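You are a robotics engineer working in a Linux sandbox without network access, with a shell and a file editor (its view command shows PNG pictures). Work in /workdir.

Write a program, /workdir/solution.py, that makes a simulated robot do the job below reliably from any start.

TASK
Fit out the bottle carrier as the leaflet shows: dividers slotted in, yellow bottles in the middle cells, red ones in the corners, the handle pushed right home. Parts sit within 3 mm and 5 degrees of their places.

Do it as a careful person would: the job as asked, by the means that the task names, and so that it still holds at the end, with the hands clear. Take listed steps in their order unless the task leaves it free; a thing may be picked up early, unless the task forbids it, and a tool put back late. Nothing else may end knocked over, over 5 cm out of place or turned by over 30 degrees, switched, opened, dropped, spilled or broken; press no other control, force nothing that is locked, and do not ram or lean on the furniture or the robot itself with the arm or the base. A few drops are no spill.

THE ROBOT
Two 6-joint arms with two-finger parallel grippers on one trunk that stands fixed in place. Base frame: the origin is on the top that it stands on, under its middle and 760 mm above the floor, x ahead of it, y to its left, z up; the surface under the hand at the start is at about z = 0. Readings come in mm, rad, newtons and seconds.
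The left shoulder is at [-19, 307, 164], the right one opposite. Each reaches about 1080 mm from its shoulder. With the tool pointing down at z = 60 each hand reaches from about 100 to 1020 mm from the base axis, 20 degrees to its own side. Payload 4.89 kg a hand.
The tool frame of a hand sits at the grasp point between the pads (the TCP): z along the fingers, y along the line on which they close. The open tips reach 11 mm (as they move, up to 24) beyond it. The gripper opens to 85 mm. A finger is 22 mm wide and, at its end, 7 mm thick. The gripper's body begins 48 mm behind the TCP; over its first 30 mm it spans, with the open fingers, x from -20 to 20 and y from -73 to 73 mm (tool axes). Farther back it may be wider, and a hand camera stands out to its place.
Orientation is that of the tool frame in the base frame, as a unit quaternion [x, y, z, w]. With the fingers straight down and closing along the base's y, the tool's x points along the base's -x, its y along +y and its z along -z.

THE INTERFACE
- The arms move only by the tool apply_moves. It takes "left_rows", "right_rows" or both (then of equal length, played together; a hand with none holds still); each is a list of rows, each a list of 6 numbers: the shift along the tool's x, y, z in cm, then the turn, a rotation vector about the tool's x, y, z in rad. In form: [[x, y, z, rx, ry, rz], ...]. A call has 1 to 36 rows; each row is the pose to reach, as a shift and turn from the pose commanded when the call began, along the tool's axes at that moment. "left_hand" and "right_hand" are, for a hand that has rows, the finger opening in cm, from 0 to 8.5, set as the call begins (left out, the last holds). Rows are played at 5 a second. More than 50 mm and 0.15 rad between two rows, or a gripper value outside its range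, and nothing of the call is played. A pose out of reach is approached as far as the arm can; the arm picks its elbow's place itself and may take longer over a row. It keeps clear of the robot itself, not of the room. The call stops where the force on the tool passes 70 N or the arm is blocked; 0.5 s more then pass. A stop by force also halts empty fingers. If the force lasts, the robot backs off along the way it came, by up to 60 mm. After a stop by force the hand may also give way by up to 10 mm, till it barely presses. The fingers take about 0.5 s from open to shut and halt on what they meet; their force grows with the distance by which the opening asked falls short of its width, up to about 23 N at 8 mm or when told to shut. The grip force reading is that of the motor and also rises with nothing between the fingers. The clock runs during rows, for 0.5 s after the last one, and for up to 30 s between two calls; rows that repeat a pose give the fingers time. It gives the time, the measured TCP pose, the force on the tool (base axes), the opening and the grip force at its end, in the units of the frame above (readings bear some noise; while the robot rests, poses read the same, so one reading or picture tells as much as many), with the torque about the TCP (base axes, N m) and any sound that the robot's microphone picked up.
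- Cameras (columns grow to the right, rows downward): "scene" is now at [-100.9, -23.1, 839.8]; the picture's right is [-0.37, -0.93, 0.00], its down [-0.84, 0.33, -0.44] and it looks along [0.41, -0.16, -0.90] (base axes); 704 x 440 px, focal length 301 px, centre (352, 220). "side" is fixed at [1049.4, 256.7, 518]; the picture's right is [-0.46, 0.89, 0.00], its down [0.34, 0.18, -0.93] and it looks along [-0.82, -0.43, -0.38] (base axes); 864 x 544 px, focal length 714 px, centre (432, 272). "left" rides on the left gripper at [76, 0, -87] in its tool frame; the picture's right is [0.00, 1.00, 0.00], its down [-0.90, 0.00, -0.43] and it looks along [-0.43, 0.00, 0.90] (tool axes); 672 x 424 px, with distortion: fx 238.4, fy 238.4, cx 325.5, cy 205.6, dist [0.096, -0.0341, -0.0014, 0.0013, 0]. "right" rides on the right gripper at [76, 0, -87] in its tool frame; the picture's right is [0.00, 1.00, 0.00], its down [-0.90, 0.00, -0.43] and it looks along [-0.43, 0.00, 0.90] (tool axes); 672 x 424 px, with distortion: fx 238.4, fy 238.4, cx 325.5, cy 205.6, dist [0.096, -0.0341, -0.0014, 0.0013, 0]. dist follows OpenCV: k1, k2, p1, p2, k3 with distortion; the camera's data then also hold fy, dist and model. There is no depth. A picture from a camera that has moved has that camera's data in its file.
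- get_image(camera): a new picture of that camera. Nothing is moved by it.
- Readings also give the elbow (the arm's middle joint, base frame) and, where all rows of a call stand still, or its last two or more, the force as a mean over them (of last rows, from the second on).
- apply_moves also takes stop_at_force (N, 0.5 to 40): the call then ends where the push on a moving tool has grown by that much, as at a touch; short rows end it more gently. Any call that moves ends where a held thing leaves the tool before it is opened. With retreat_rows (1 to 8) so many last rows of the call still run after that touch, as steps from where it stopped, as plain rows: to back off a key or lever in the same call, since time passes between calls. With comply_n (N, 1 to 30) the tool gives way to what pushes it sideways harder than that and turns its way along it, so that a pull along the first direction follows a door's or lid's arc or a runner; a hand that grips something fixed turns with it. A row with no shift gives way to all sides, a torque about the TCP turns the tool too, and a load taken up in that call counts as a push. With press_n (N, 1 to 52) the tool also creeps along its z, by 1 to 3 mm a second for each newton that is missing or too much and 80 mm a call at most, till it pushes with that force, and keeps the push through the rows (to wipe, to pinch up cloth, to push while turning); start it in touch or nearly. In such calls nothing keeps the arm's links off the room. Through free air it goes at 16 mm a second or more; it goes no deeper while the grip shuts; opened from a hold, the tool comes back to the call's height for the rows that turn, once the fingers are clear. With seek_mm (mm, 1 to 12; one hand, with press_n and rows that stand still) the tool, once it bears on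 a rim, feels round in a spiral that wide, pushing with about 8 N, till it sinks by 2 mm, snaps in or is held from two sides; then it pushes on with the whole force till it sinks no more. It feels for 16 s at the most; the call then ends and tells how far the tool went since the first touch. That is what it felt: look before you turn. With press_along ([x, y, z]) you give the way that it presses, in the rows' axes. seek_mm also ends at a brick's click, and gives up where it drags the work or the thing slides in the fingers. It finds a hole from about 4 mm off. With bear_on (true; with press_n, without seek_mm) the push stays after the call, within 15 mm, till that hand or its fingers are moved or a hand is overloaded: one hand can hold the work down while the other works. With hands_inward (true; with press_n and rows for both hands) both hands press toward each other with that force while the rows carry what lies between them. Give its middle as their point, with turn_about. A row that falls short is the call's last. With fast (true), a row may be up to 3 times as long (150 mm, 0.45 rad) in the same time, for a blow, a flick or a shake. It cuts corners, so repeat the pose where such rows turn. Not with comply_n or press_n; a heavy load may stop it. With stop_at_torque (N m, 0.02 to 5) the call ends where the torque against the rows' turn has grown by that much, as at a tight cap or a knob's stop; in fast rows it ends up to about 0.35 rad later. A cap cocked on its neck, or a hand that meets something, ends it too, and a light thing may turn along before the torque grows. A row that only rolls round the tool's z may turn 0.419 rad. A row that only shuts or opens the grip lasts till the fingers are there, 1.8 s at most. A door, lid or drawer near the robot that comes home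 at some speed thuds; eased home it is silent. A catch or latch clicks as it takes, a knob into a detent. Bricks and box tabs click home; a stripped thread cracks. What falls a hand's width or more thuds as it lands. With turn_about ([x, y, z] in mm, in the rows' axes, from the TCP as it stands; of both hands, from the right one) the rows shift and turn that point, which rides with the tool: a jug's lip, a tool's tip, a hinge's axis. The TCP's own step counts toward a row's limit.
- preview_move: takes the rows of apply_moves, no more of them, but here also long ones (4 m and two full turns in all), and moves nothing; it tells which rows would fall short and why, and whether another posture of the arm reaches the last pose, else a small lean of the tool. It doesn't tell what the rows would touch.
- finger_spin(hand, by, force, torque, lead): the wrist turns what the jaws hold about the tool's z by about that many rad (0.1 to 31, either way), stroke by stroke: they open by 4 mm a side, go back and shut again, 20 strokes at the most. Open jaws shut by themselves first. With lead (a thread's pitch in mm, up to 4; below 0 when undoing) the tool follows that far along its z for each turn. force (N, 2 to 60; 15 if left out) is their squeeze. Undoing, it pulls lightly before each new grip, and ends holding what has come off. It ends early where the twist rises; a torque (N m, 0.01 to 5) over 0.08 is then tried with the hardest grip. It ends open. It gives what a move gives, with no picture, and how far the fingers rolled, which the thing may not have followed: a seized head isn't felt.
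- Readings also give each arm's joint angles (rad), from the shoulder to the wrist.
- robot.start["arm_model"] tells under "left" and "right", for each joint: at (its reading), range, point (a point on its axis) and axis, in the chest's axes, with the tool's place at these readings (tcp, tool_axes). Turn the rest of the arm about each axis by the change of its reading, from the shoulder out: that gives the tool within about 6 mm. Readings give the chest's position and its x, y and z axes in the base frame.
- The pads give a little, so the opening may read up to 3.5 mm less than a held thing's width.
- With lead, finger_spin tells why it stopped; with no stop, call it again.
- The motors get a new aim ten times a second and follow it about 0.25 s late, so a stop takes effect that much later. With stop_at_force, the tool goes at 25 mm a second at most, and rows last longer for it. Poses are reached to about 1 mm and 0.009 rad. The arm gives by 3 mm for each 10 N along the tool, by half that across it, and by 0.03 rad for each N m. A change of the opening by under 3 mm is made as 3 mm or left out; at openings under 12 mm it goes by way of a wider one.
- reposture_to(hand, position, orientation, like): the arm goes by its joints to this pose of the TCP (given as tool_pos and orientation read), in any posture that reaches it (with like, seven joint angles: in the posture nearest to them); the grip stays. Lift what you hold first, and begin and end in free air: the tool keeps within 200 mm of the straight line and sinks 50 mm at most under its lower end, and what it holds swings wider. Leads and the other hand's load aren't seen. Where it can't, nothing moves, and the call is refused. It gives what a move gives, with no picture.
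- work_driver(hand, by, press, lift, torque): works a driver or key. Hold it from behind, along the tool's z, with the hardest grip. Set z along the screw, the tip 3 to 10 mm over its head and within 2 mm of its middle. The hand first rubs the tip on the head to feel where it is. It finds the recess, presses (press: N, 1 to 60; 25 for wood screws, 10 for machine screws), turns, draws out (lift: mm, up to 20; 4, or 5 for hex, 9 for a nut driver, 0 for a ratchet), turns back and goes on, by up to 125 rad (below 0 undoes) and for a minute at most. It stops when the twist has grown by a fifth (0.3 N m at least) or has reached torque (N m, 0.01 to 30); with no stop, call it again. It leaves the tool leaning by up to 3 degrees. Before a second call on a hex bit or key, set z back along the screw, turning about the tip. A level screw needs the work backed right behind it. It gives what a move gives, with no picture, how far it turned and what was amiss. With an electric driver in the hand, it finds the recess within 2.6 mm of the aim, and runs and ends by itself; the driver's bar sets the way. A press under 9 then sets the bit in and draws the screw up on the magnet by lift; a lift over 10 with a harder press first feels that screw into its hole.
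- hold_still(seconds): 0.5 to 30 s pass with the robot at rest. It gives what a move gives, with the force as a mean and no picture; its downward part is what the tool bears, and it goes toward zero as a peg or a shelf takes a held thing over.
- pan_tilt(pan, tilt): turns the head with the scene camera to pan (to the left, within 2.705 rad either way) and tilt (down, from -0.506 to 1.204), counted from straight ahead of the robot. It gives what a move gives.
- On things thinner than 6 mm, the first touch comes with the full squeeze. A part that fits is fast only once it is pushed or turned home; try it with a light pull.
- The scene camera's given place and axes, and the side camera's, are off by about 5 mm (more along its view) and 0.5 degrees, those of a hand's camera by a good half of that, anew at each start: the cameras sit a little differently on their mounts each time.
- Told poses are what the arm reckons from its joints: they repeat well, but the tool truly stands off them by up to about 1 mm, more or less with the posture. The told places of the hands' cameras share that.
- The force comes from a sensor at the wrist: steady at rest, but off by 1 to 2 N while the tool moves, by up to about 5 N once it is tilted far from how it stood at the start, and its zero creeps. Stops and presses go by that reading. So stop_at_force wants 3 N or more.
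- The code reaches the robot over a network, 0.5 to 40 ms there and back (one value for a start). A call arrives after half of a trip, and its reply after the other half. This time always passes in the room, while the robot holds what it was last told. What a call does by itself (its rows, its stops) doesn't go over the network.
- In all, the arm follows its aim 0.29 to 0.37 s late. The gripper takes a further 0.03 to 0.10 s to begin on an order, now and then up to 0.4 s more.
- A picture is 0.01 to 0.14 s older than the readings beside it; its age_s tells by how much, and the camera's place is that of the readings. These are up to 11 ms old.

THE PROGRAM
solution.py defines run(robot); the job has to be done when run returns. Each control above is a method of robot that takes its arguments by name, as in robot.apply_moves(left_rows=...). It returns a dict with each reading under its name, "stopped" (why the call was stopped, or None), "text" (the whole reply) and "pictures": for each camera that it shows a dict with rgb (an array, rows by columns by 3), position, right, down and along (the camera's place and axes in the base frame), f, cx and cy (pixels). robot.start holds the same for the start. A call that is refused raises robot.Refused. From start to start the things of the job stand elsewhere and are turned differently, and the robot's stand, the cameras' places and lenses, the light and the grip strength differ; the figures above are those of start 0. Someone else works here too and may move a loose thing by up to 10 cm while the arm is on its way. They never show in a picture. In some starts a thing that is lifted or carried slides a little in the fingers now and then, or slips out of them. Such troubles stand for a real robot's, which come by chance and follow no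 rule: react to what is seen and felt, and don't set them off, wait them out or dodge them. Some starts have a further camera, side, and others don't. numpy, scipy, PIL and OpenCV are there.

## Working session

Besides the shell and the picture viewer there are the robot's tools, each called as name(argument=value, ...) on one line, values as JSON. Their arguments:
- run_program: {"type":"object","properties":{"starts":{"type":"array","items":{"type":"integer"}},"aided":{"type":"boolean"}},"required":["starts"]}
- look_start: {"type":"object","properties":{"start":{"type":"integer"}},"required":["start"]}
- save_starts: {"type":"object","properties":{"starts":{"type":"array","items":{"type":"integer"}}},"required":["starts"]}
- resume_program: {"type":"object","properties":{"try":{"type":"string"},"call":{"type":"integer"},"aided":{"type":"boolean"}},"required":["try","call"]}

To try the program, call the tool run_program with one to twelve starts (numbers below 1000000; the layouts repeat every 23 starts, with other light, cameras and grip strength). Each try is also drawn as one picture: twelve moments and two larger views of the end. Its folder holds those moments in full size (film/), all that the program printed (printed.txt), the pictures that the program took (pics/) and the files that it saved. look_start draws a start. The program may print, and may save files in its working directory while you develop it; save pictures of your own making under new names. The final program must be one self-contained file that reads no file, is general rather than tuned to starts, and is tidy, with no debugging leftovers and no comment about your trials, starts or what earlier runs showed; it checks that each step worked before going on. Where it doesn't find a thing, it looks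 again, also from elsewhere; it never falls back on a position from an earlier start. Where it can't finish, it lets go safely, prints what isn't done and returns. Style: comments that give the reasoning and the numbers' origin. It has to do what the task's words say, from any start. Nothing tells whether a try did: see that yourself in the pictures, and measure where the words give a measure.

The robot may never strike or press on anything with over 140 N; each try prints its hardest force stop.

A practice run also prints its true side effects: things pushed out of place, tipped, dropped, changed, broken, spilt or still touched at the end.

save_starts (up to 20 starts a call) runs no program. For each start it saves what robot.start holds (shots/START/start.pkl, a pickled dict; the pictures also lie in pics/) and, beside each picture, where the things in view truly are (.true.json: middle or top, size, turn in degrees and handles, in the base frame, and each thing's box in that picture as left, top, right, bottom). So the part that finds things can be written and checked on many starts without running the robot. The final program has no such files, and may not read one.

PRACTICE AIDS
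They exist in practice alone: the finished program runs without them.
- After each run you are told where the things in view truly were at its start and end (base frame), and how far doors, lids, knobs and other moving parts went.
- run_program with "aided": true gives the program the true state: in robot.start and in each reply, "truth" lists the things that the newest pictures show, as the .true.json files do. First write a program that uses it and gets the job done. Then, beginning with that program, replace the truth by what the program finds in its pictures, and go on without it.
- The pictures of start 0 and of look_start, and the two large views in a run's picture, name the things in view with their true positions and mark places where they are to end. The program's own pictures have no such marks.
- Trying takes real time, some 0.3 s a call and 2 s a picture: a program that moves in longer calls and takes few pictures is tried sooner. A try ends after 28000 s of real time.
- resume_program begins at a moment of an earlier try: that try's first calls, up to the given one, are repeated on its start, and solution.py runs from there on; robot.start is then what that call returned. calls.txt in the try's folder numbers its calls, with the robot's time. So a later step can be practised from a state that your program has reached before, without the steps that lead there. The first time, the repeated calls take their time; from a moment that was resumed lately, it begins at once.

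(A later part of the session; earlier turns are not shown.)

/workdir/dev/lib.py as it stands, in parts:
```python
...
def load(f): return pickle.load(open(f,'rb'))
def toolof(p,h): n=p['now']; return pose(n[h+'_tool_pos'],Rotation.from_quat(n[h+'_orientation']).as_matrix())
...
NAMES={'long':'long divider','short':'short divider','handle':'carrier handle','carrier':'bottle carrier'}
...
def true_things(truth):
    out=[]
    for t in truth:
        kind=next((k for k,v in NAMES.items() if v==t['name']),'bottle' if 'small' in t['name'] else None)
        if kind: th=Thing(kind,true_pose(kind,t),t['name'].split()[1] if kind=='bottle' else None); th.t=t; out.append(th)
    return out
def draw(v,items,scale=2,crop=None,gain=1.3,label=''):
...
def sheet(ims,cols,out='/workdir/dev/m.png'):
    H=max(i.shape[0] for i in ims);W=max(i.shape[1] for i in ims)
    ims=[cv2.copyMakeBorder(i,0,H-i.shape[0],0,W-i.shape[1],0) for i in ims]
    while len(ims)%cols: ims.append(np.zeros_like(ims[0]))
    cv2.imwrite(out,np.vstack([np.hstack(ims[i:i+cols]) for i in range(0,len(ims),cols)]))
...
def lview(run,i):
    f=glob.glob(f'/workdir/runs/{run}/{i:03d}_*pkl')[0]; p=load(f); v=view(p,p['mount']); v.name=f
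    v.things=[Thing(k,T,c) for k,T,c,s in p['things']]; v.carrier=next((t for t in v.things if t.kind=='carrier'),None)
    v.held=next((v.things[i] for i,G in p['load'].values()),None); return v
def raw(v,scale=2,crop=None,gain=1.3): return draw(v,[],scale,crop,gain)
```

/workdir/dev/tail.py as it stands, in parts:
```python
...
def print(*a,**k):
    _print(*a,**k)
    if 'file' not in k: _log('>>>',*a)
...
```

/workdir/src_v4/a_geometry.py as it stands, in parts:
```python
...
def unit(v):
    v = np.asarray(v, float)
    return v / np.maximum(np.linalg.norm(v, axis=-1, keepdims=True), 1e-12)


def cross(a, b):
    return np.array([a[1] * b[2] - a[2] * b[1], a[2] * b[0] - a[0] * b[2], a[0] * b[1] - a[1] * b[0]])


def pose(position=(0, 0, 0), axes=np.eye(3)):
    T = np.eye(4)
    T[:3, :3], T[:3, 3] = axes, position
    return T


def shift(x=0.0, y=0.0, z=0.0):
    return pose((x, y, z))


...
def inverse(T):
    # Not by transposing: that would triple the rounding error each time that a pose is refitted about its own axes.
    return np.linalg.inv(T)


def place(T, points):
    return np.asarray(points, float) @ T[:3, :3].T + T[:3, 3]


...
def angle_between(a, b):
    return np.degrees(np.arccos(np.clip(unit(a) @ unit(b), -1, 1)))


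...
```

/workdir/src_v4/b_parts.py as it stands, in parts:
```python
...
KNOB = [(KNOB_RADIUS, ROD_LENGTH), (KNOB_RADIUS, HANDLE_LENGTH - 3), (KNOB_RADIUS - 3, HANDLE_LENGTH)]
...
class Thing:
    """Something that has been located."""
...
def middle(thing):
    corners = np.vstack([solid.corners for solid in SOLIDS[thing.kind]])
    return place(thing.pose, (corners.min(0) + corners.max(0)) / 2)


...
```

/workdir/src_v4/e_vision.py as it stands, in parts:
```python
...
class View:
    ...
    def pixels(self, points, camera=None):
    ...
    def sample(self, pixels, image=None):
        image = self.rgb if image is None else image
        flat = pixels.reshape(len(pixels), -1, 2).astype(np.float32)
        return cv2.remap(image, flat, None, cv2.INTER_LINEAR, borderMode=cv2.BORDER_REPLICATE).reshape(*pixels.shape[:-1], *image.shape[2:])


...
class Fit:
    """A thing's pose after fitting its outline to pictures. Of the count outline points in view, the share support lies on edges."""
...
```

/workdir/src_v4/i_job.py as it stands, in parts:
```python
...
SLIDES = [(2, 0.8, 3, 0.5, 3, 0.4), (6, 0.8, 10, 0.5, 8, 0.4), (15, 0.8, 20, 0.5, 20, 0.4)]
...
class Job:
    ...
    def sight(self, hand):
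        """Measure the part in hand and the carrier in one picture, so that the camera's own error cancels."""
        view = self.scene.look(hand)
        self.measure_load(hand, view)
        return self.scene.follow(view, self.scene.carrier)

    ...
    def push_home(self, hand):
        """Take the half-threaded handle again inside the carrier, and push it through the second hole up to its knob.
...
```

View /workdir/dev/m.png

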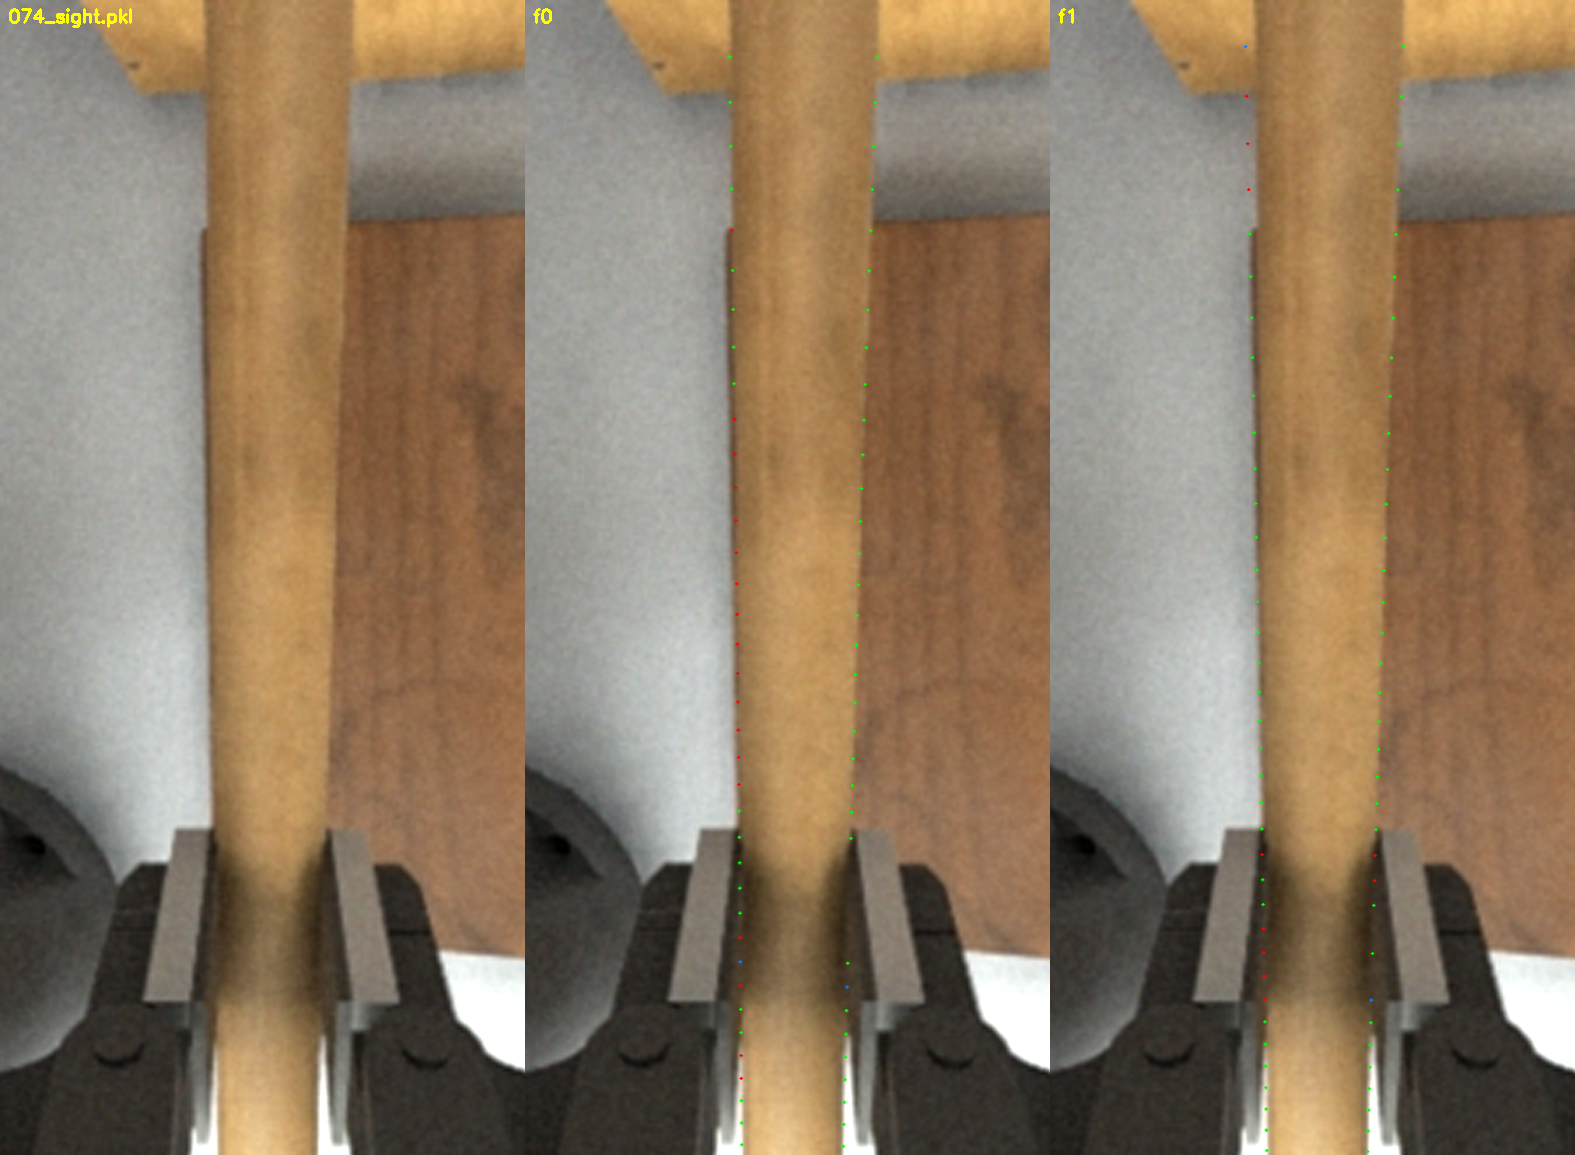

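```bash
cd /workdir; n=$(grep -n "STEP ('handle" runs/036_start107/log.txt | cut -d: -f1); sed -n "$n,+42p" runs/036_start107/log.txt | cut -c1-200; cd dev; cat > t_sl.py <<'E'
from lib import *
# true in-hand pose of the handle over all logged runs
for run in sorted(glob.glob('/workdir/runs/0[23]*')):
    out=[]
    for f in sorted(glob.glob(run+'/*sight.pkl'))[-16:]:
        p=load(f)
        if not p.get('load') or not p.get('truth'): continue
        (h,(i,G)),=p['load'].items()
        if p['things'][i][0]!='handle' or G[2,3]<100: continue
        t=[t for t in p['truth'] if 'handle' in t['name']]
        if not t: continue
        t=t[0]; T=toolof(p,h); c=place(inverse(T),t['centre'])
        out.append(f"{np.round(c).astype(int).tolist()}/{t['tilt']}")
    print(os.path.basename(run),' '.join(out))
E
python t_sl.py
```

```text
=== STEP ('handle', None) [-117.0, 0.0, 199.0]
CHOSE handle [166.0, 199.0, 31.0] 7.3 ('left', [-17.0, 0.0, 163.0], 'lean', 10.0) cpu 49
  l t570.3 n8 f p[166.1, 157.1, 267.5] F[0.8, 0.4, 0.2] M[-0.06, 0.13, 0.03] w36.5 travel<reach<take 
PIC 074_review left review<reach<take cpu 49
      fit handle s0.86 n154 [-0.1, -0.1, -0.2, 0.0] sd[0.46, 0.13, 0.32, 0.11] ERR[-0.1, -0.0, 0.0] tilt 90/90.0 fit
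      fit handle s0.86 n154 [-0.1, -0.1, -0.5, 0.0] sd[0.45, 0.14, 0.37, 0.11] ERR[-0.1, 0.3, -0.0] tilt 90/90.0 fit
      fit handle s0.86 n154 [-1.0, -0.1, 0.5, 0.0, 1.7] sd[1.13, 0.14, 1.52, 0.11, 2.46] ERR[-0.1, -0.8, 0.9] tilt 90/91.7 fit
  l t578.5 n10 f8.0 p[165.8, 157.3, 102.0] F[0.5, 0.7, 0.4] M[-0.11, 0.1, 0.06] w36.5 reach<take<_step 
PIC 075_review left review<reach<take cpu 49
      fit handle s0.84 n136 [-0.1, 0.2, 0.1, -0.1] sd[0.4, 0.07, 0.36, 0.07] ERR[0.2, -0.1, 0.1] tilt 90/90.0 fit
      fit handle s0.85 n136 [-0.0, 0.3, 0.3, -0.1] sd[0.47, 0.07, 0.52, 0.07] ERR[0.2, -0.4, 0.0] tilt 90/90.0 fit
      fit handle s0.87 n136 [-0.5, 0.2, 1.0, -0.1, 0.7] sd[1.41, 0.08, 1.44, 0.07, 0.99] ERR[0.2, -1.0, 0.5] tilt 90/90.7 fit
  l t582.3 n8 f8.0 p[166.2, 157.2, 47.3] F[-0.1, 0.2, 0.4] M[-0.06, 0.02, 0.02] w36.5 reach<take<_step 
  l t584.1 n4 f p[166.2, 157.2, 47.3] F[0.5, 0.4, 0.6] M[-0.07, 0.09, 0.03] w15.6 grip<shut<take 
  l t586.1 n7 f p[166.0, 157.0, 83.1] F[0.8, 0.7, -0.4] M[-0.12, 0.14, 0.03] w15.6 take<_step 
  l t611.9 n29 f20.0 p[344.8, -170.2, 216.5] F[0.7, 1.1, -0.7] M[-0.18, 0.15, 0.03] w15.6 travel<carry<arrive 
PIC 076_sight left sight<arrive<_step cpu 50
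      fit handle s0.76 n95 [-0.2, -0.2, -0.5, 0.0, -0.7, -0.0] sd[0.62, 0.08, 0.47, 0.16, 0.49, 0.07] ERR[-0.6, -0.7, -0.3] tilt 90/89.0 measure_load
      fit handle s0.77 n97 [-0.4, -0.2, -0.5, 0.0, -0.7, -0.0] sd[1.49, 0.08, 0.65, 0.16, 0.73, 0.07] ERR[-0.6, -0.9, -0.4] tilt 90/89.0 measure_load
      fit carrier s0.64 n259 [-1.2, -0.3, -0.2, -0.2] sd[0.16, 0.17, 0.32, 0.13] ERR[-0.4, 0.4, 0.1] tilt 0/0.0 dyaw -0.3 fit
      fit carrier s0.63 n260 [-1.4, -0.2, 0.0, -0.2] sd[0.17, 0.18, 0.34, 0.13] ERR[-0.3, 0.6, 0.4] tilt 0/0.0 dyaw -0.3 fit
  l t621.4 n11 f6 p[274.0, -349.0, 215.8] F[0.8, 0.3, 0.1] M[-0.07, 0.12, 0.04] w15.6 leg<advance<_step 
PIC 077_sight left sight<leg<advance cpu 50
      fit handle s0.58 n94 [-0.1, -0.3, 0.5, 0.0, -0.8, 0.0] sd[0.63, 0.09, 0.53, 0.16, 0.56, 0.07] ERR[-0.0, -0.4, 0.5] tilt 87/88.9 measure_load
      fit handle s0.69 n95 [-1.1, -0.3, -0.4, 0.0, -2.2, 0.0] sd[1.46, 0.08, 0.7, 0.16, 0.82, 0.07] ERR[-0.1, -1.8, 0.3] tilt 87/87.5 measure_load
      fit carrier s0.77 n56 [-0.3, -0.0, 0.1, 0.1] sd[0.22, 0.33, 0.46, 0.2] ERR[-0.4, 0.7, 0.2] tilt 0/0.0 dyaw -0.2 fit
      fit carrier s0.77 n56 [-0.4, -0.1, -0.0, 0.1] sd[0.26, 0.45, 0.48, 0.25] ERR[-0.5, 0.8, 0.1] tilt 0/0.0 dyaw -0.2 fit
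  l t623.0 n4 f20.0 p[277.9, -339.8, 212.6] F[1.1, 0.0, -0.2] M[-0.02, 0.17, 0.04] w15.6 leg<advance<_step 
PIC 078_sight left sight<leg<advance cpu 50
      fit handle s0.73 n95 [-0.1, 0.0, 0.2, 0.0, -0.3, -0.0] sd[0.62, 0.08, 0.49, 0.16, 0.51, 0.07] ERR[0.2, -1.9, -0.5] tilt 90/89.9 measure_load
      fit handle s0.74 n96 [-0.4, 0.0, 0.4, -0.0, -0.3, -0.0] sd[1.45, 0.08, 0.66, 0.16, 0.75, 0.07] ERR[0.2, -2.2, -0.8] tilt 90/89.9 measure_load
      fit carrier s0.82 n82 [-0.2, -0.0, 0.1, 0.1] sd[0.21, 0.32, 0.39, 0.18] ERR[-0.4, 0.5, 0.2] tilt 0/0.0 dyaw -0.2 fit
      fit carrier s0.82 n81 [-0.2, -0.1, 0.0, 0.1] sd[0.25, 0.42, 0.41, 0.22] ERR[-0.5, 0.6, 0.1] tilt 0/0.0 dyaw -0.1 fit
  l t624.6 n4 f20.0 p[282.8, -331.6, 218.7] F[0.7, 0.5, -0.4] M[-0.08, 0.13, 0.03] w15.6 leg<advance<_step 
PIC 079_sight left sight<leg<advance cpu 50
      fit handle s0.75 n94 [-0.0, 0.1, 0.1, -0.0, 0.0, 0.0] sd[0.62, 0.08, 0.48, 0.16, 0.5, 0.07] ERR[-0.7, -2.7, -0.5] tilt 90/90.0 measure_load
      fit handle s0.74 n95 [-0.2, 0.1, 0.2, -0.0, 0.1, 0.0] sd[1.46, 0.08, 0.66, 0.16, 0.75, 0.07] ERR[-0.7, -2.8, -0.6] tilt 90/90.0 measure_load
      fit carrier s0.81 n104 [-0.2, -0.2, 0.0, 0.2] sd[0.2, 0.3, 0.36, 0.15] ERR[-0.7, 0.5, 0.1] tilt 0/0.0 dyaw -0.1 fit
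      fit carrier s0.82 n103 [-0.3, -0.5, -0.1, 0.3] sd[0.24, 0.39, 0.38, 0.18] ERR[-0.9, 0.7, 0.0] tilt 0/0.0 dyaw -0.0 fit
  l t626.3 n4 f20.0 p[289.3, -321.8, 215.2] F[0.5, 0.6, -0.3] M[-0.09, 0.1, 0.01] w15.6 leg<advance<_step 
PIC 080_sight left sight<leg<advance cpu 51
      fit handle s0.75 n96 [-0.1, -0.0, -0.1, 0.0, -0.1, -0.0] sd[0.62, 0.08, 0.48, 0.16, 0.5, 0.07] ERR[-0.2, -2.0, -0.9] tilt 90/89.9 measure_load
      fit handle s0.76 n95 [-0.3, -0.0, -0.1, 0.0, 0.0, -0.0] sd[1.46, 0.08, 0.66, 0.16, 0.77, 0.07] ERR[-0.2, -2.2, -0.9] tilt 90/90.0 measure_load
020_start43 
021_start43 
022_start21 
022_start30 [40, -1, 17]/90 [39, -1, 17]/90 [40, 0, 17]/90 [40, 0, 17]/91 [40, -1, 14]/92 [39, 0, 12]/92 [39, 0, 8]/96 [38, 0, 8]/90
022_start4 [40, 0, 17]/90 [39, 0, 17]/90 [40, 0, 16]/90 [39, -1, 17]/91 [39, -1, 15]/90
022_start5 [40, 0, 17]/90 [40, 0, 17]/91 [39, 0, 16]/90 [40, 1, 17]/91 [39, 0, 16]/91
022_start6 
022_start8 [39, 0, 23]/90 [39, 0, 23]/90 [39, 0, 22]/90 [39, 1, 23]/91 [39, 0, 22]/91
023_start6 
024_start6 
025_start6 
026_start6 
027_start6 
028_start6 
029_start6 
030_start59 [39, 1, 17]/90 [39, 1, 18]/91 [39, 0, 18]/91 [39, 1, 18]/91 [39, 1, 17]/91
030_start64 [39, 1, 18]/90 [39, 1, 18]/90 [38, 0, 18]/91 [39, 0, 19]/91 [39, 1, 18]/91
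031_start69 [39, 0, 18]/90 [38, 0, 19]/91 [38, 0, 19]/91 [38, 0, 19]/91 [38, 0, 17]/91
031_start73 [39, 0, 17]/90 [39, 0, 17]/89 [39, 0, 17]/89 [39, 0, 17]/90 [39, 0, 16]/90
031_start75 
031_start76 [40, 1, 17]/90 [39, 0, 17]/90 [40, 0, 17]/90 [40, 1, 18]/91 [39, 1, 17]/91
031_start83 [39, 1, 25]/90 [39, 0, 25]/90 [39, 0, 25]/90 [39, 1, 24]/91 [39, 0, 24]/91
031_start84 
031_start88 [41, 1, 17]/90 [41, 0, 17]/90 [40, 0, 17]/90 [40, 0, 17]/90 [40, 0, 17]/90
031_start90 [38, 0, 18]/90 [39, 0, 18]/90 [38, -1, 18]/90 [39, 0, 18]/90 [39, -1, 17]/90
036_start100 [39, 0, 24]/90 [39, 0, 24]/90 [40, 0, 24]/90 [39, 1, 24]/90 [39, -1, 24]/90
036_start101 [39, -1, 24]/87 [39, 0, 25]/87 [39, 0, 24]/87 [39, 0, 25]/84 [39, 0, 25]/89 [39, 0, 24]/85 [40, 0, 25]/86 [39, 0, 24]/87 [39, 0, 24]/88 [39, 0, 23]/87 [40, 0, 24]/86 [39, -1, 24]/88 [39, 0, 24]/88 [39, 0, 24]/88
036_start107 [39, 0, 23]/90 [38, 0, 25]/87 [38, -1, 25]/90 [39, 0, 25]/90 [38, 0, 25]/90 [38, 0, 25]/90 [38, 0, 25]/90 [38, 0, 26]/90 [38, 0, 26]/90 [39, 0, 24]/90 [38, -1, 25]/91 [38, 0, 24]/91 [39, -1, 25]/91 [39, -1, 25]/91
036_start113 [41, 1, 16]/88 [41, 1, 17]/89 [41, 1, 17]/89 [40, 1, 16]/90 [41, 1, 16]/90
036_start121 [40, 0, 17]/90 [40, 0, 17]/90 [40, 0, 17]/90 [40, 0, 17]/90 [41, 0, 16]/90
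036_start153 [38, 0, 22]/90 [39, 1, 23]/91 [38, 1, 23]/91 [38, 1, 23]/91 [39, 0, 23]/91
036_start75 [38, 0, 19]/90 [38, 0, 19]/89 [39, 0, 19]/90 [39, 0, 18]/90 [38, 0, 18]/90
036_start84 [39, 0, 23]/90 [39, 0, 23]/91 [39, 0, 23]/91 [38, 0, 23]/91 [39, 0, 23]/90
```

```bash
cd /workdir/dev; cat > t_k.py <<'E'
from lib import *
ims=[]
for run,i in (('036_start101',73),('036_start84',81)):
    v=lview(run,i)
    oth=[t for t in v.things if t is not v.held]
    tool=toolof(v.p,'left')
    f0=Fit([v],v.held,v.things,SLIDES[0],pivot=tool@shift(0,0,8),search=False)
    crop=(275,300,375,424)
    ims+=[raw(v,4,crop,1.6),draw(v,[(Thing('handle',f0.pose),oth)],4,crop,1.6,'f0')]
v=lview('036_start84',90)
tr=[t for t in true_things(v.p['truth']) if t.kind=='handle'][0]
k=v.pixels(place(tr.pose,[(0,0,232)]))[0]; crop=(k[0]-25,k[1]-30,k[0]+25,k[1]+30)
ims+=[raw(v,8,crop,1.6),draw(v,[(tr,v.things)],8,crop,1.6,'true')]
v=lview('036_start84',78)
tr=[t for t in true_things(v.p['truth']) if t.kind=='handle'][0]
k=v.pixels(place(tr.pose,[(0,0,232)]))[0]; crop=(k[0]-25,k[1]-30,k[0]+25,k[1]+30)
ims+=[raw(v,8,crop,1.6),draw(v,[(tr,[])],8,crop,1.6,'true')]
sheet(ims,4)
E
python t_k.py
```

```text
(no output)
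```

View /workdir/dev/m.png

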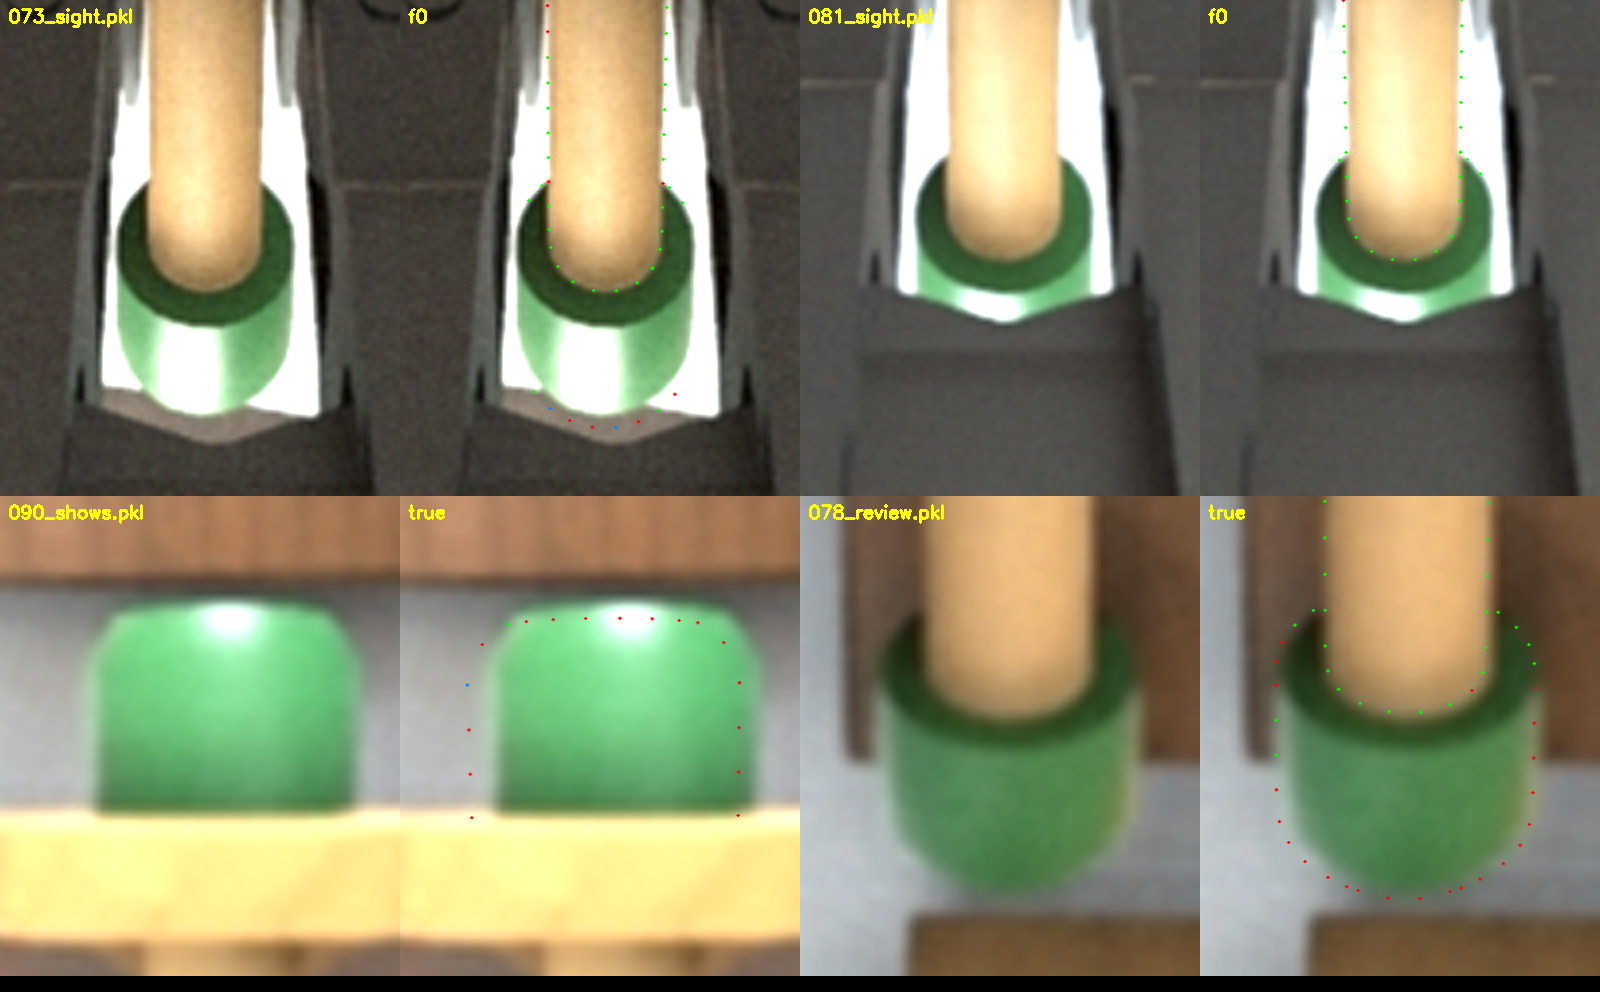

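```bash
cd /workdir/dev; cat > t_sl.py <<'E'
from lib import *
# first sighting after the take, and changes between sightings: true centre in the tool frame against the planned grip
for run in sorted(glob.glob('/workdir/runs/0[123]*')):
    prev=None
    for f in sorted(glob.glob(run+'/*sight.pkl')):
        p=load(f)
        if not p.get('load') or not p.get('truth'): continue
        (h,(i,G)),=p['load'].items()
        k,W,c,s=p['things'][i]; th=Thing(k,W,c)
        ts=[t for t in p['truth'] if t['name']==(NAMES.get(k) or f'small {c} bottle')]
        if not ts: continue
        t=min(ts,key=lambda t:np.linalg.norm(middle(th)-t['centre']))
        T=toolof(p,h); d=T[:3,:3].T@(np.array(t['centre'])-middle(th)); dt=t['tilt']-angle_between(W[:3,2],Z)
        if (np.linalg.norm(d)>2.8 or abs(dt)>1.9) and W[2,3]>85: print(os.path.basename(run),os.path.basename(f)[:3],k,'d(tool)',d.round(1),'dtilt %.1f'%dt,'z',W[2,3].round())
E
python t_sl.py
```

```text
015_start0 027 short d(tool) [ 2.7 -0.9 -1.5] dtilt 3.8 z 94.0
015_start0 028 short d(tool) [ 2.9 -0.6 -1.2] dtilt 3.7 z 93.0
015_start0 052 short d(tool) [ 2.3  0.  -2.7] dtilt 2.5 z 238.0
015_start0 074 short d(tool) [-3.1 -0.2  3.6] dtilt 2.9 z 239.0
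015_start0 104 short d(tool) [-2.6 -0.2  3.6] dtilt 2.4 z 238.0
015_start0 126 short d(tool) [-2.2  0.3  4.3] dtilt 2.9 z 237.0
015_start15 025 short d(tool) [-5.  -0.5  3.8] dtilt 3.8 z 93.0
015_start15 047 bottle d(tool) [ 3.  -0.7 -1.7] dtilt 1.9 z 112.0
015_start15 048 bottle d(tool) [ 2.2 -0.3 -1.9] dtilt 0.9 z 113.0
015_start15 054 bottle d(tool) [ 0.1  0.3 -2.8] dtilt 0.8 z 113.0
015_start15 077 handle d(tool) [ 3.4  0.7 -0.7] dtilt -1.0 z 351.0
015_start15 078 handle d(tool) [ 3.9  0.2 -0.8] dtilt -1.0 z 251.0
015_start15 079 handle d(tool) [ 4.4  1.1 -0.4] dtilt -0.9 z 350.0
015_start6 028 long d(tool) [-0.  -0.1  3. ] dtilt -0.3 z 94.0
015_start6 041 short d(tool) [3.1 0.2 1.2] dtilt 2.9 z 96.0
015_start6 042 short d(tool) [ 3.7  0.2 -0.3] dtilt 4.9 z 95.0
015_start6 116 bottle d(tool) [-1.7  0.1  4.3] dtilt 0.7 z 114.0
015_start6 117 bottle d(tool) [-2.2 -0.4  6.4] dtilt 0.8 z 114.0
015_start6 121 handle d(tool) [ 3.3 -0.2  1. ] dtilt -0.0 z 255.0
015_start6 122 handle d(tool) [ 4.5 -0.5  1.7] dtilt -0.2 z 256.0
015_start6 123 handle d(tool) [ 4.8 -0.2  1.3] dtilt -0.0 z 254.0
015_start6 124 handle d(tool) [4.6 0.  1.6] dtilt -0.1 z 254.0
015_start6 125 handle d(tool) [4.4 0.1 1.5] dtilt -0.0 z 254.0
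015_start6 126 handle d(tool) [4.2 0.  1.7] dtilt 0.0 z 254.0
015_start6 140 handle d(tool) [ 3.  -0.1  5.2] dtilt -3.0 z 252.0
015_start6 141 handle d(tool) [ 4.1 -0.2  2.1] dtilt -0.4 z 244.0
015_start6 142 handle d(tool) [4.  0.3 1.8] dtilt -0.1 z 254.0
015_start6 143 handle d(tool) [ 4.  -0.   1.5] dtilt -0.1 z 253.0
015_start6 144 handle d(tool) [ 4.3 -0.1  0.8] dtilt -0.1 z 252.0
015_start6 145 handle d(tool) [4.2 0.1 1.3] dtilt -0.1 z 253.0
015_start6 159 handle d(tool) [2.9 0.2 0.8] dtilt -0.1 z 253.0
015_start6 160 handle d(tool) [ 3.7 -0.1  1.4] dtilt -0.7 z 254.0
015_start6 161 handle d(tool) [ 3.9 -0.7  1. ] dtilt -0.2 z 253.0
015_start6 162 handle d(tool) [ 4.2 -0.5  1.8] dtilt -0.1 z 253.0
015_start6 163 handle d(tool) [ 4.3 -0.8  1.7] dtilt -0.1 z 252.0
015_start6 164 handle d(tool) [ 4.3 -0.6  1.7] dtilt -0.2 z 253.0
015_start6 178 handle d(tool) [ 2.9 -0.2  2.4] dtilt -2.1 z 252.0
015_start6 179 handle d(tool) [ 3.8 -0.7  1.4] dtilt -0.8 z 248.0
015_start6 180 handle d(tool) [ 3.8 -1.1  1.6] dtilt -0.0 z 252.0
015_start6 181 handle d(tool) [3.8 0.1 0.9] dtilt 0.0 z 251.0
015_start6 182 handle d(tool) [4.  0.5 1.6] dtilt -0.0 z 252.0
015_start6 183 handle d(tool) [4.  0.5 1.8] dtilt -0.1 z 253.0
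015_start6 197 handle d(tool) [2.9 0.2 0. ] dtilt 0.1 z 253.0
015_start6 198 handle d(tool) [ 3.8 -0.   1.1] dtilt -0.3 z 255.0
015_start6 199 handle d(tool) [4.1 0.4 1.3] dtilt -0.8 z 253.0
015_start6 200 handle d(tool) [4.  0.3 1.6] dtilt -0.6 z 253.0
015_start6 201 handle d(tool) [4.2 0.3 2. ] dtilt -0.1 z 253.0
015_start6 202 handle d(tool) [4.  0.3 1.8] dtilt -0.2 z 253.0
015_start8 024 short d(tool) [-4.2  0.4  3.2] dtilt 3.8 z 239.0
015_start8 042 bottle d(tool) [ 2.2  0.5 -2.6] dtilt -0.2 z 112.0
018_start0 035 bottle d(tool) [0.  0.2 3.3] dtilt -0.3 z 239.0
018_start0 042 bottle d(tool) [ 0.5  0.3 11.1] dtilt -0.3 z 239.0
018_start3 022 long d(tool) [ 3.3 -0.1 -3.4] dtilt -0.2 z 91.0
018_start3 023 long d(tool) [ 3.1  0.5 -3.2] dtilt -0.3 z 90.0
018_start38 028 short d(tool) [-7.7  0.7 12.5] dtilt -0.1 z 242.0
018_start38 029 short d(tool) [-2.1 -0.1  3.3] dtilt 0.8 z 97.0
018_start38 030 short d(tool) [-1.3 -0.1  2.7] dtilt 0.9 z 96.0
018_start38 049 short d(tool) [-4.1 -0.   4.4] dtilt 1.5 z 243.0
018_start38 050 short d(tool) [-5.2  0.2  6.2] dtilt 2.9 z 97.0
018_start38 052 short d(tool) [-0.8 -0.3  3.4] dtilt -0.4 z 96.0
018_start38 078 bottle d(tool) [-1.   0.1  2.8] dtilt -0.2 z 238.0
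018_start38 094 bottle d(tool) [-0.9 -0.3  3. ] dtilt -0.3 z 238.0
018_start38 114 handle d(tool) [1.8 0.4 3.8] dtilt -4.0 z 280.0
018_start38 115 handle d(tool) [ 1.8 -0.9  8.6] dtilt -4.0 z 249.0
018_start38 116 handle d(tool) [ 2.5 -1.7  3.2] dtilt -1.2 z 248.0
018_start38 117 handle d(tool) [ 2.5 -1.6  2.1] dtilt -1.2 z 199.0
018_start38 118 handle d(tool) [ 2.7 -1.7  2.2] dtilt -0.8 z 199.0
018_start38 119 handle d(tool) [ 2.8 -1.3  2.7] dtilt -0.4 z 196.0
018_start38 120 handle d(tool) [ 2.5 -2.   2.2] dtilt 0.1 z 202.0
018_start38 121 handle d(tool) [ 3.  -1.2  0.4] dtilt 1.2 z 200.0
018_start38 122 handle d(tool) [ 2.9 -1.1 -2.5] dtilt 4.0 z 197.0
018_start38 123 handle d(tool) [ 3.2 -1.3  2.3] dtilt -0.7 z 201.0
019_start24 014 long d(tool) [-2.1 -0.6  6.9] dtilt 1.6 z 238.0
019_start24 021 short d(tool) [-4.4  0.1  6.4] dtilt 4.8 z 239.0
019_start24 028 short d(tool) [-2.6  0.2  3.3] dtilt 2.6 z 238.0
019_start24 057 bottle d(tool) [-1.6  0.7  5.3] dtilt -0.2 z 238.0
019_start3 021 short d(tool) [-3.6  0.2  2.6] dtilt 2.7 z 239.0
019_start3 028 short d(tool) [-11.5   0.1  14.4] dtilt -0.1 z 239.0
019_start3 041 bottle d(tool) [-0.5  0.6  2.8] dtilt -0.3 z 113.0
019_start3 089 handle d(tool) [ 2.7  0.8 -0. ] dtilt -0.3 z 200.0
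019_start30 028 short d(tool) [-7.5  0.3  7.9] dtilt 4.8 z 238.0
019_start30 035 bottle d(tool) [-1.1  0.9  3.6] dtilt -0.1 z 239.0
019_start43 074 bottle d(tool) [ 2.  -0.1 -2.2] dtilt -0.2 z 238.0
022_start30 015 long d(tool) [-1.3 -0.   7. ] dtilt 0.8 z 94.0
022_start30 039 bottle d(tool) [ 0.8  0.8 10.1] dtilt -0.2 z 113.0
022_start30 045 bottle d(tool) [-0.1 -0.2 18.2] dtilt -0.2 z 114.0
022_start30 077 handle d(tool) [ 2.3 -0.1  0.9] dtilt 1.9 z 197.0
022_start30 078 handle d(tool) [ 2.3  0.5 -1.6] dtilt 2.0 z 198.0
022_start30 079 handle d(tool) [ 1.2  0.1 -5.8] dtilt 6.0 z 194.0
022_start4 014 long d(tool) [-1.1 -0.4  7.1] dtilt 0.9 z 94.0
022_start4 076 handle d(tool) [ 2.5 -1.3 -0.8] dtilt 0.2 z 199.0
022_start4 079 handle d(tool) [ 3.1 -0.5 -0.6] dtilt -0.1 z 199.0
022_start5 020 short d(tool) [-3.   0.4  3.3] dtilt 2.0 z 92.0
022_start5 080 handle d(tool) [ 3.3  0.2 -1. ] dtilt -0.1 z 198.0
022_start5 081 handle d(tool) [ 3.4 -0.2  0.2] dtilt 0.3 z 199.0
022_start6 021 short d(tool) [-4.4 -0.   4.1] dtilt 2.4 z 95.0
022_start8 020 short d(tool) [-4.4  0.1  4.9] dtilt 3.9 z 94.0
030_start59 025 short d(tool) [-5.4  0.4  4.3] dtilt 3.5 z 85.0
030_start59 128 handle d(tool) [11.   0.7 -0.6] dtilt -0.2 z 200.0
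030_start59 129 handle d(tool) [12.   0.4  6.3] dtilt -0.4 z 207.0
030_start59 130 handle d(tool) [12.1  0.1  3.4] dtilt -0.5 z 205.0
030_start59 131 handle d(tool) [11.9  0.7  3. ] dtilt 0.3 z 203.0
030_start59 132 handle d(tool) [12.   0.9  2.4] dtilt 0.4 z 203.0
030_start59 133 handle d(tool) [11.7  0.5  0.7] dtilt 0.0 z 204.0
030_start64 082 bottle d(tool) [-0.2  0.4  2.9] dtilt -0.2 z 113.0
030_start64 160 handle d(tool) [10.1  0.9  0.5] dtilt -0.4 z 201.0
030_start64 161 handle d(tool) [10.8  0.2  1.5] dtilt 0.7 z 200.0
030_start64 162 handle d(tool) [10.4 -0.   0.9] dtilt 0.2 z 199.0
031_start76 080 handle d(tool) [ 2.2  1.6 -0.9] dtilt -0.1 z 199.0
031_start83 041 bottle d(tool) [ 0.6 -0.5 -3.1] dtilt -0.4 z 113.0
031_start83 082 handle d(tool) [3.5 1.1 1.4] dtilt 0.1 z 200.0
031_start88 039 bottle d(tool) [ 0.4 -0.2  5.1] dtilt -0.3 z 114.0
036_start101 014 long d(tool) [-0.9  0.3  7. ] dtilt 0.6 z 93.0
036_start101 032 bottle d(tool) [1.  0.4 5.6] dtilt -0.3 z 113.0
036_start101 033 bottle d(tool) [1.  0.4 4.4] dtilt 0.9 z 113.0
036_start101 038 bottle d(tool) [0.1 0.1 5. ] dtilt -0.2 z 113.0
036_start101 075 handle d(tool) [ 2.  -0.7  5.6] dtilt -3.1 z 196.0
036_start101 076 handle d(tool) [ 2.4 -0.   5.3] dtilt -2.8 z 195.0
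036_start101 077 handle d(tool) [ 2.4 -1.1  5.3] dtilt -3.1 z 193.0
036_start101 078 handle d(tool) [ 3.  -0.7  5.1] dtilt -3.1 z 200.0
036_start101 079 handle d(tool) [ 2.8 -0.7  4.3] dtilt -3.3 z 195.0
036_start101 080 handle d(tool) [ 2.4 -0.3 10.8] dtilt -6.0 z 197.0
036_start101 081 handle d(tool) [ 2.9 -0.8  2.2] dtilt -0.9 z 188.0
036_start101 082 handle d(tool) [ 2.9 -0.4  3.7] dtilt -4.4 z 200.0
036_start101 083 handle d(tool) [ 4.9 -0.5  4.4] dtilt -3.2 z 195.0
036_start101 084 handle d(tool) [ 4.6 -0.2  3.2] dtilt -2.8 z 195.0
036_start101 085 handle d(tool) [ 4.4 -0.5  3.3] dtilt -2.1 z 193.0
036_start101 086 handle d(tool) [ 4.4 -0.2  4.1] dtilt -3.3 z 199.0
036_start101 087 handle d(tool) [ 4.5 -0.8  4.8] dtilt -3.5 z 194.0
036_start101 088 handle d(tool) [ 4.1 -1.4  2.4] dtilt -2.3 z 197.0
036_start101 089 handle d(tool) [ 4.3 -1.1  1.6] dtilt -1.9 z 189.0
036_start101 090 handle d(tool) [ 4.4 -0.3  1.3] dtilt -1.8 z 201.0
036_start107 020 short d(tool) [-4.   0.2  3.9] dtilt 3.7 z 93.0
036_start107 033 bottle d(tool) [ 4.3  0.2 -4.3] dtilt -0.2 z 113.0
036_start107 077 handle d(tool) [ 0.  -0.2  1.6] dtilt -2.7 z 199.0
036_start107 079 handle d(tool) [2.8 0.7 0.1] dtilt 0.1 z 202.0
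036_start113 050 bottle d(tool) [-0.6  0.4  3.4] dtilt -0.2 z 114.0
036_start113 051 bottle d(tool) [-1.4  0.   4.4] dtilt -0.2 z 114.0
036_start113 071 handle d(tool) [2.1 0.5 3. ] dtilt -2.1 z 200.0
036_start113 072 handle d(tool) [2.5 1.5 2.5] dtilt -0.9 z 199.0
036_start113 073 handle d(tool) [2.4 1.  1.6] dtilt -0.8 z 199.0
036_start121 039 bottle d(tool) [ 2.4 -0.5 -1.9] dtilt 0.7 z 114.0
036_start153 044 bottle d(tool) [-0.1 -0.2  4.7] dtilt -0.2 z 112.0
036_start153 059 bottle d(tool) [ 4.6  0.8 -2.7] dtilt 0.7 z 112.0
036_start153 060 bottle d(tool) [-1.   1.4  2.7] dtilt 0.8 z 112.0
036_start153 061 bottle d(tool) [-1.1  1.6  3.5] dtilt 0.8 z 112.0
036_start75 033 bottle d(tool) [ 0.5  0.3 -3.4] dtilt 0.7 z 112.0
036_start75 053 bottle d(tool) [ 0.7  0.6 -3.4] dtilt 0.7 z 113.0
036_start84 072 bottle d(tool) [-1.6 -0.2  2.5] dtilt -0.1 z 113.0
036_start84 073 bottle d(tool) [-1.4  1.1  2.4] dtilt -0.3 z 112.0
```

```bash
cd /workdir/dev; cat > t_k.py <<'E'
from lib import *
import lib
ims=[]
for run in ('036_start84','036_start100','036_start121','036_start75'):
    fs=sorted(glob.glob(f'/workdir/runs/{run}/*push_home.pkl'))[:2]
    for f in fs:
        v=lview(run,int(os.path.basename(f)[:3]))
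        tr=[t for t in true_things(v.p['truth']) if t.kind=='handle'][0]
        ft=Fit([v],tr,v.things,(3,3,3,1,1,0))
        # rectified about the knob: plane through the axis facing the camera
        P=ft.pose; eye=place(inverse(P),v.pose[:3,3]); a=unit(cross(Z,eye*(1,1,0)))
        zs=np.arange(212,250,0.1); rs=np.arange(-19,19,0.1)
        pts=zs[:,None,None]*Z+rs[None,:,None]*a
        im=np.clip(v.sample(v.pixels(place(P,pts)),v.p['rgb'].astype(np.float32))[:,:,::-1]*1.3,0,255).astype(np.uint8).copy()
        for r,z in [(8,212),(8,223),*KNOB]:
            for s in(-1,1): cv2.circle(im,(int((s*r+19)*10),int((z-212)*10)),2,(0,0,255),-1)
        cv2.putText(im,f"{eye.round()}",(3,12),0,.45,(0,255,255),1); ims.append(im)
sheet(ims,4)
E
python t_k.py
```

```text
(no output)
```

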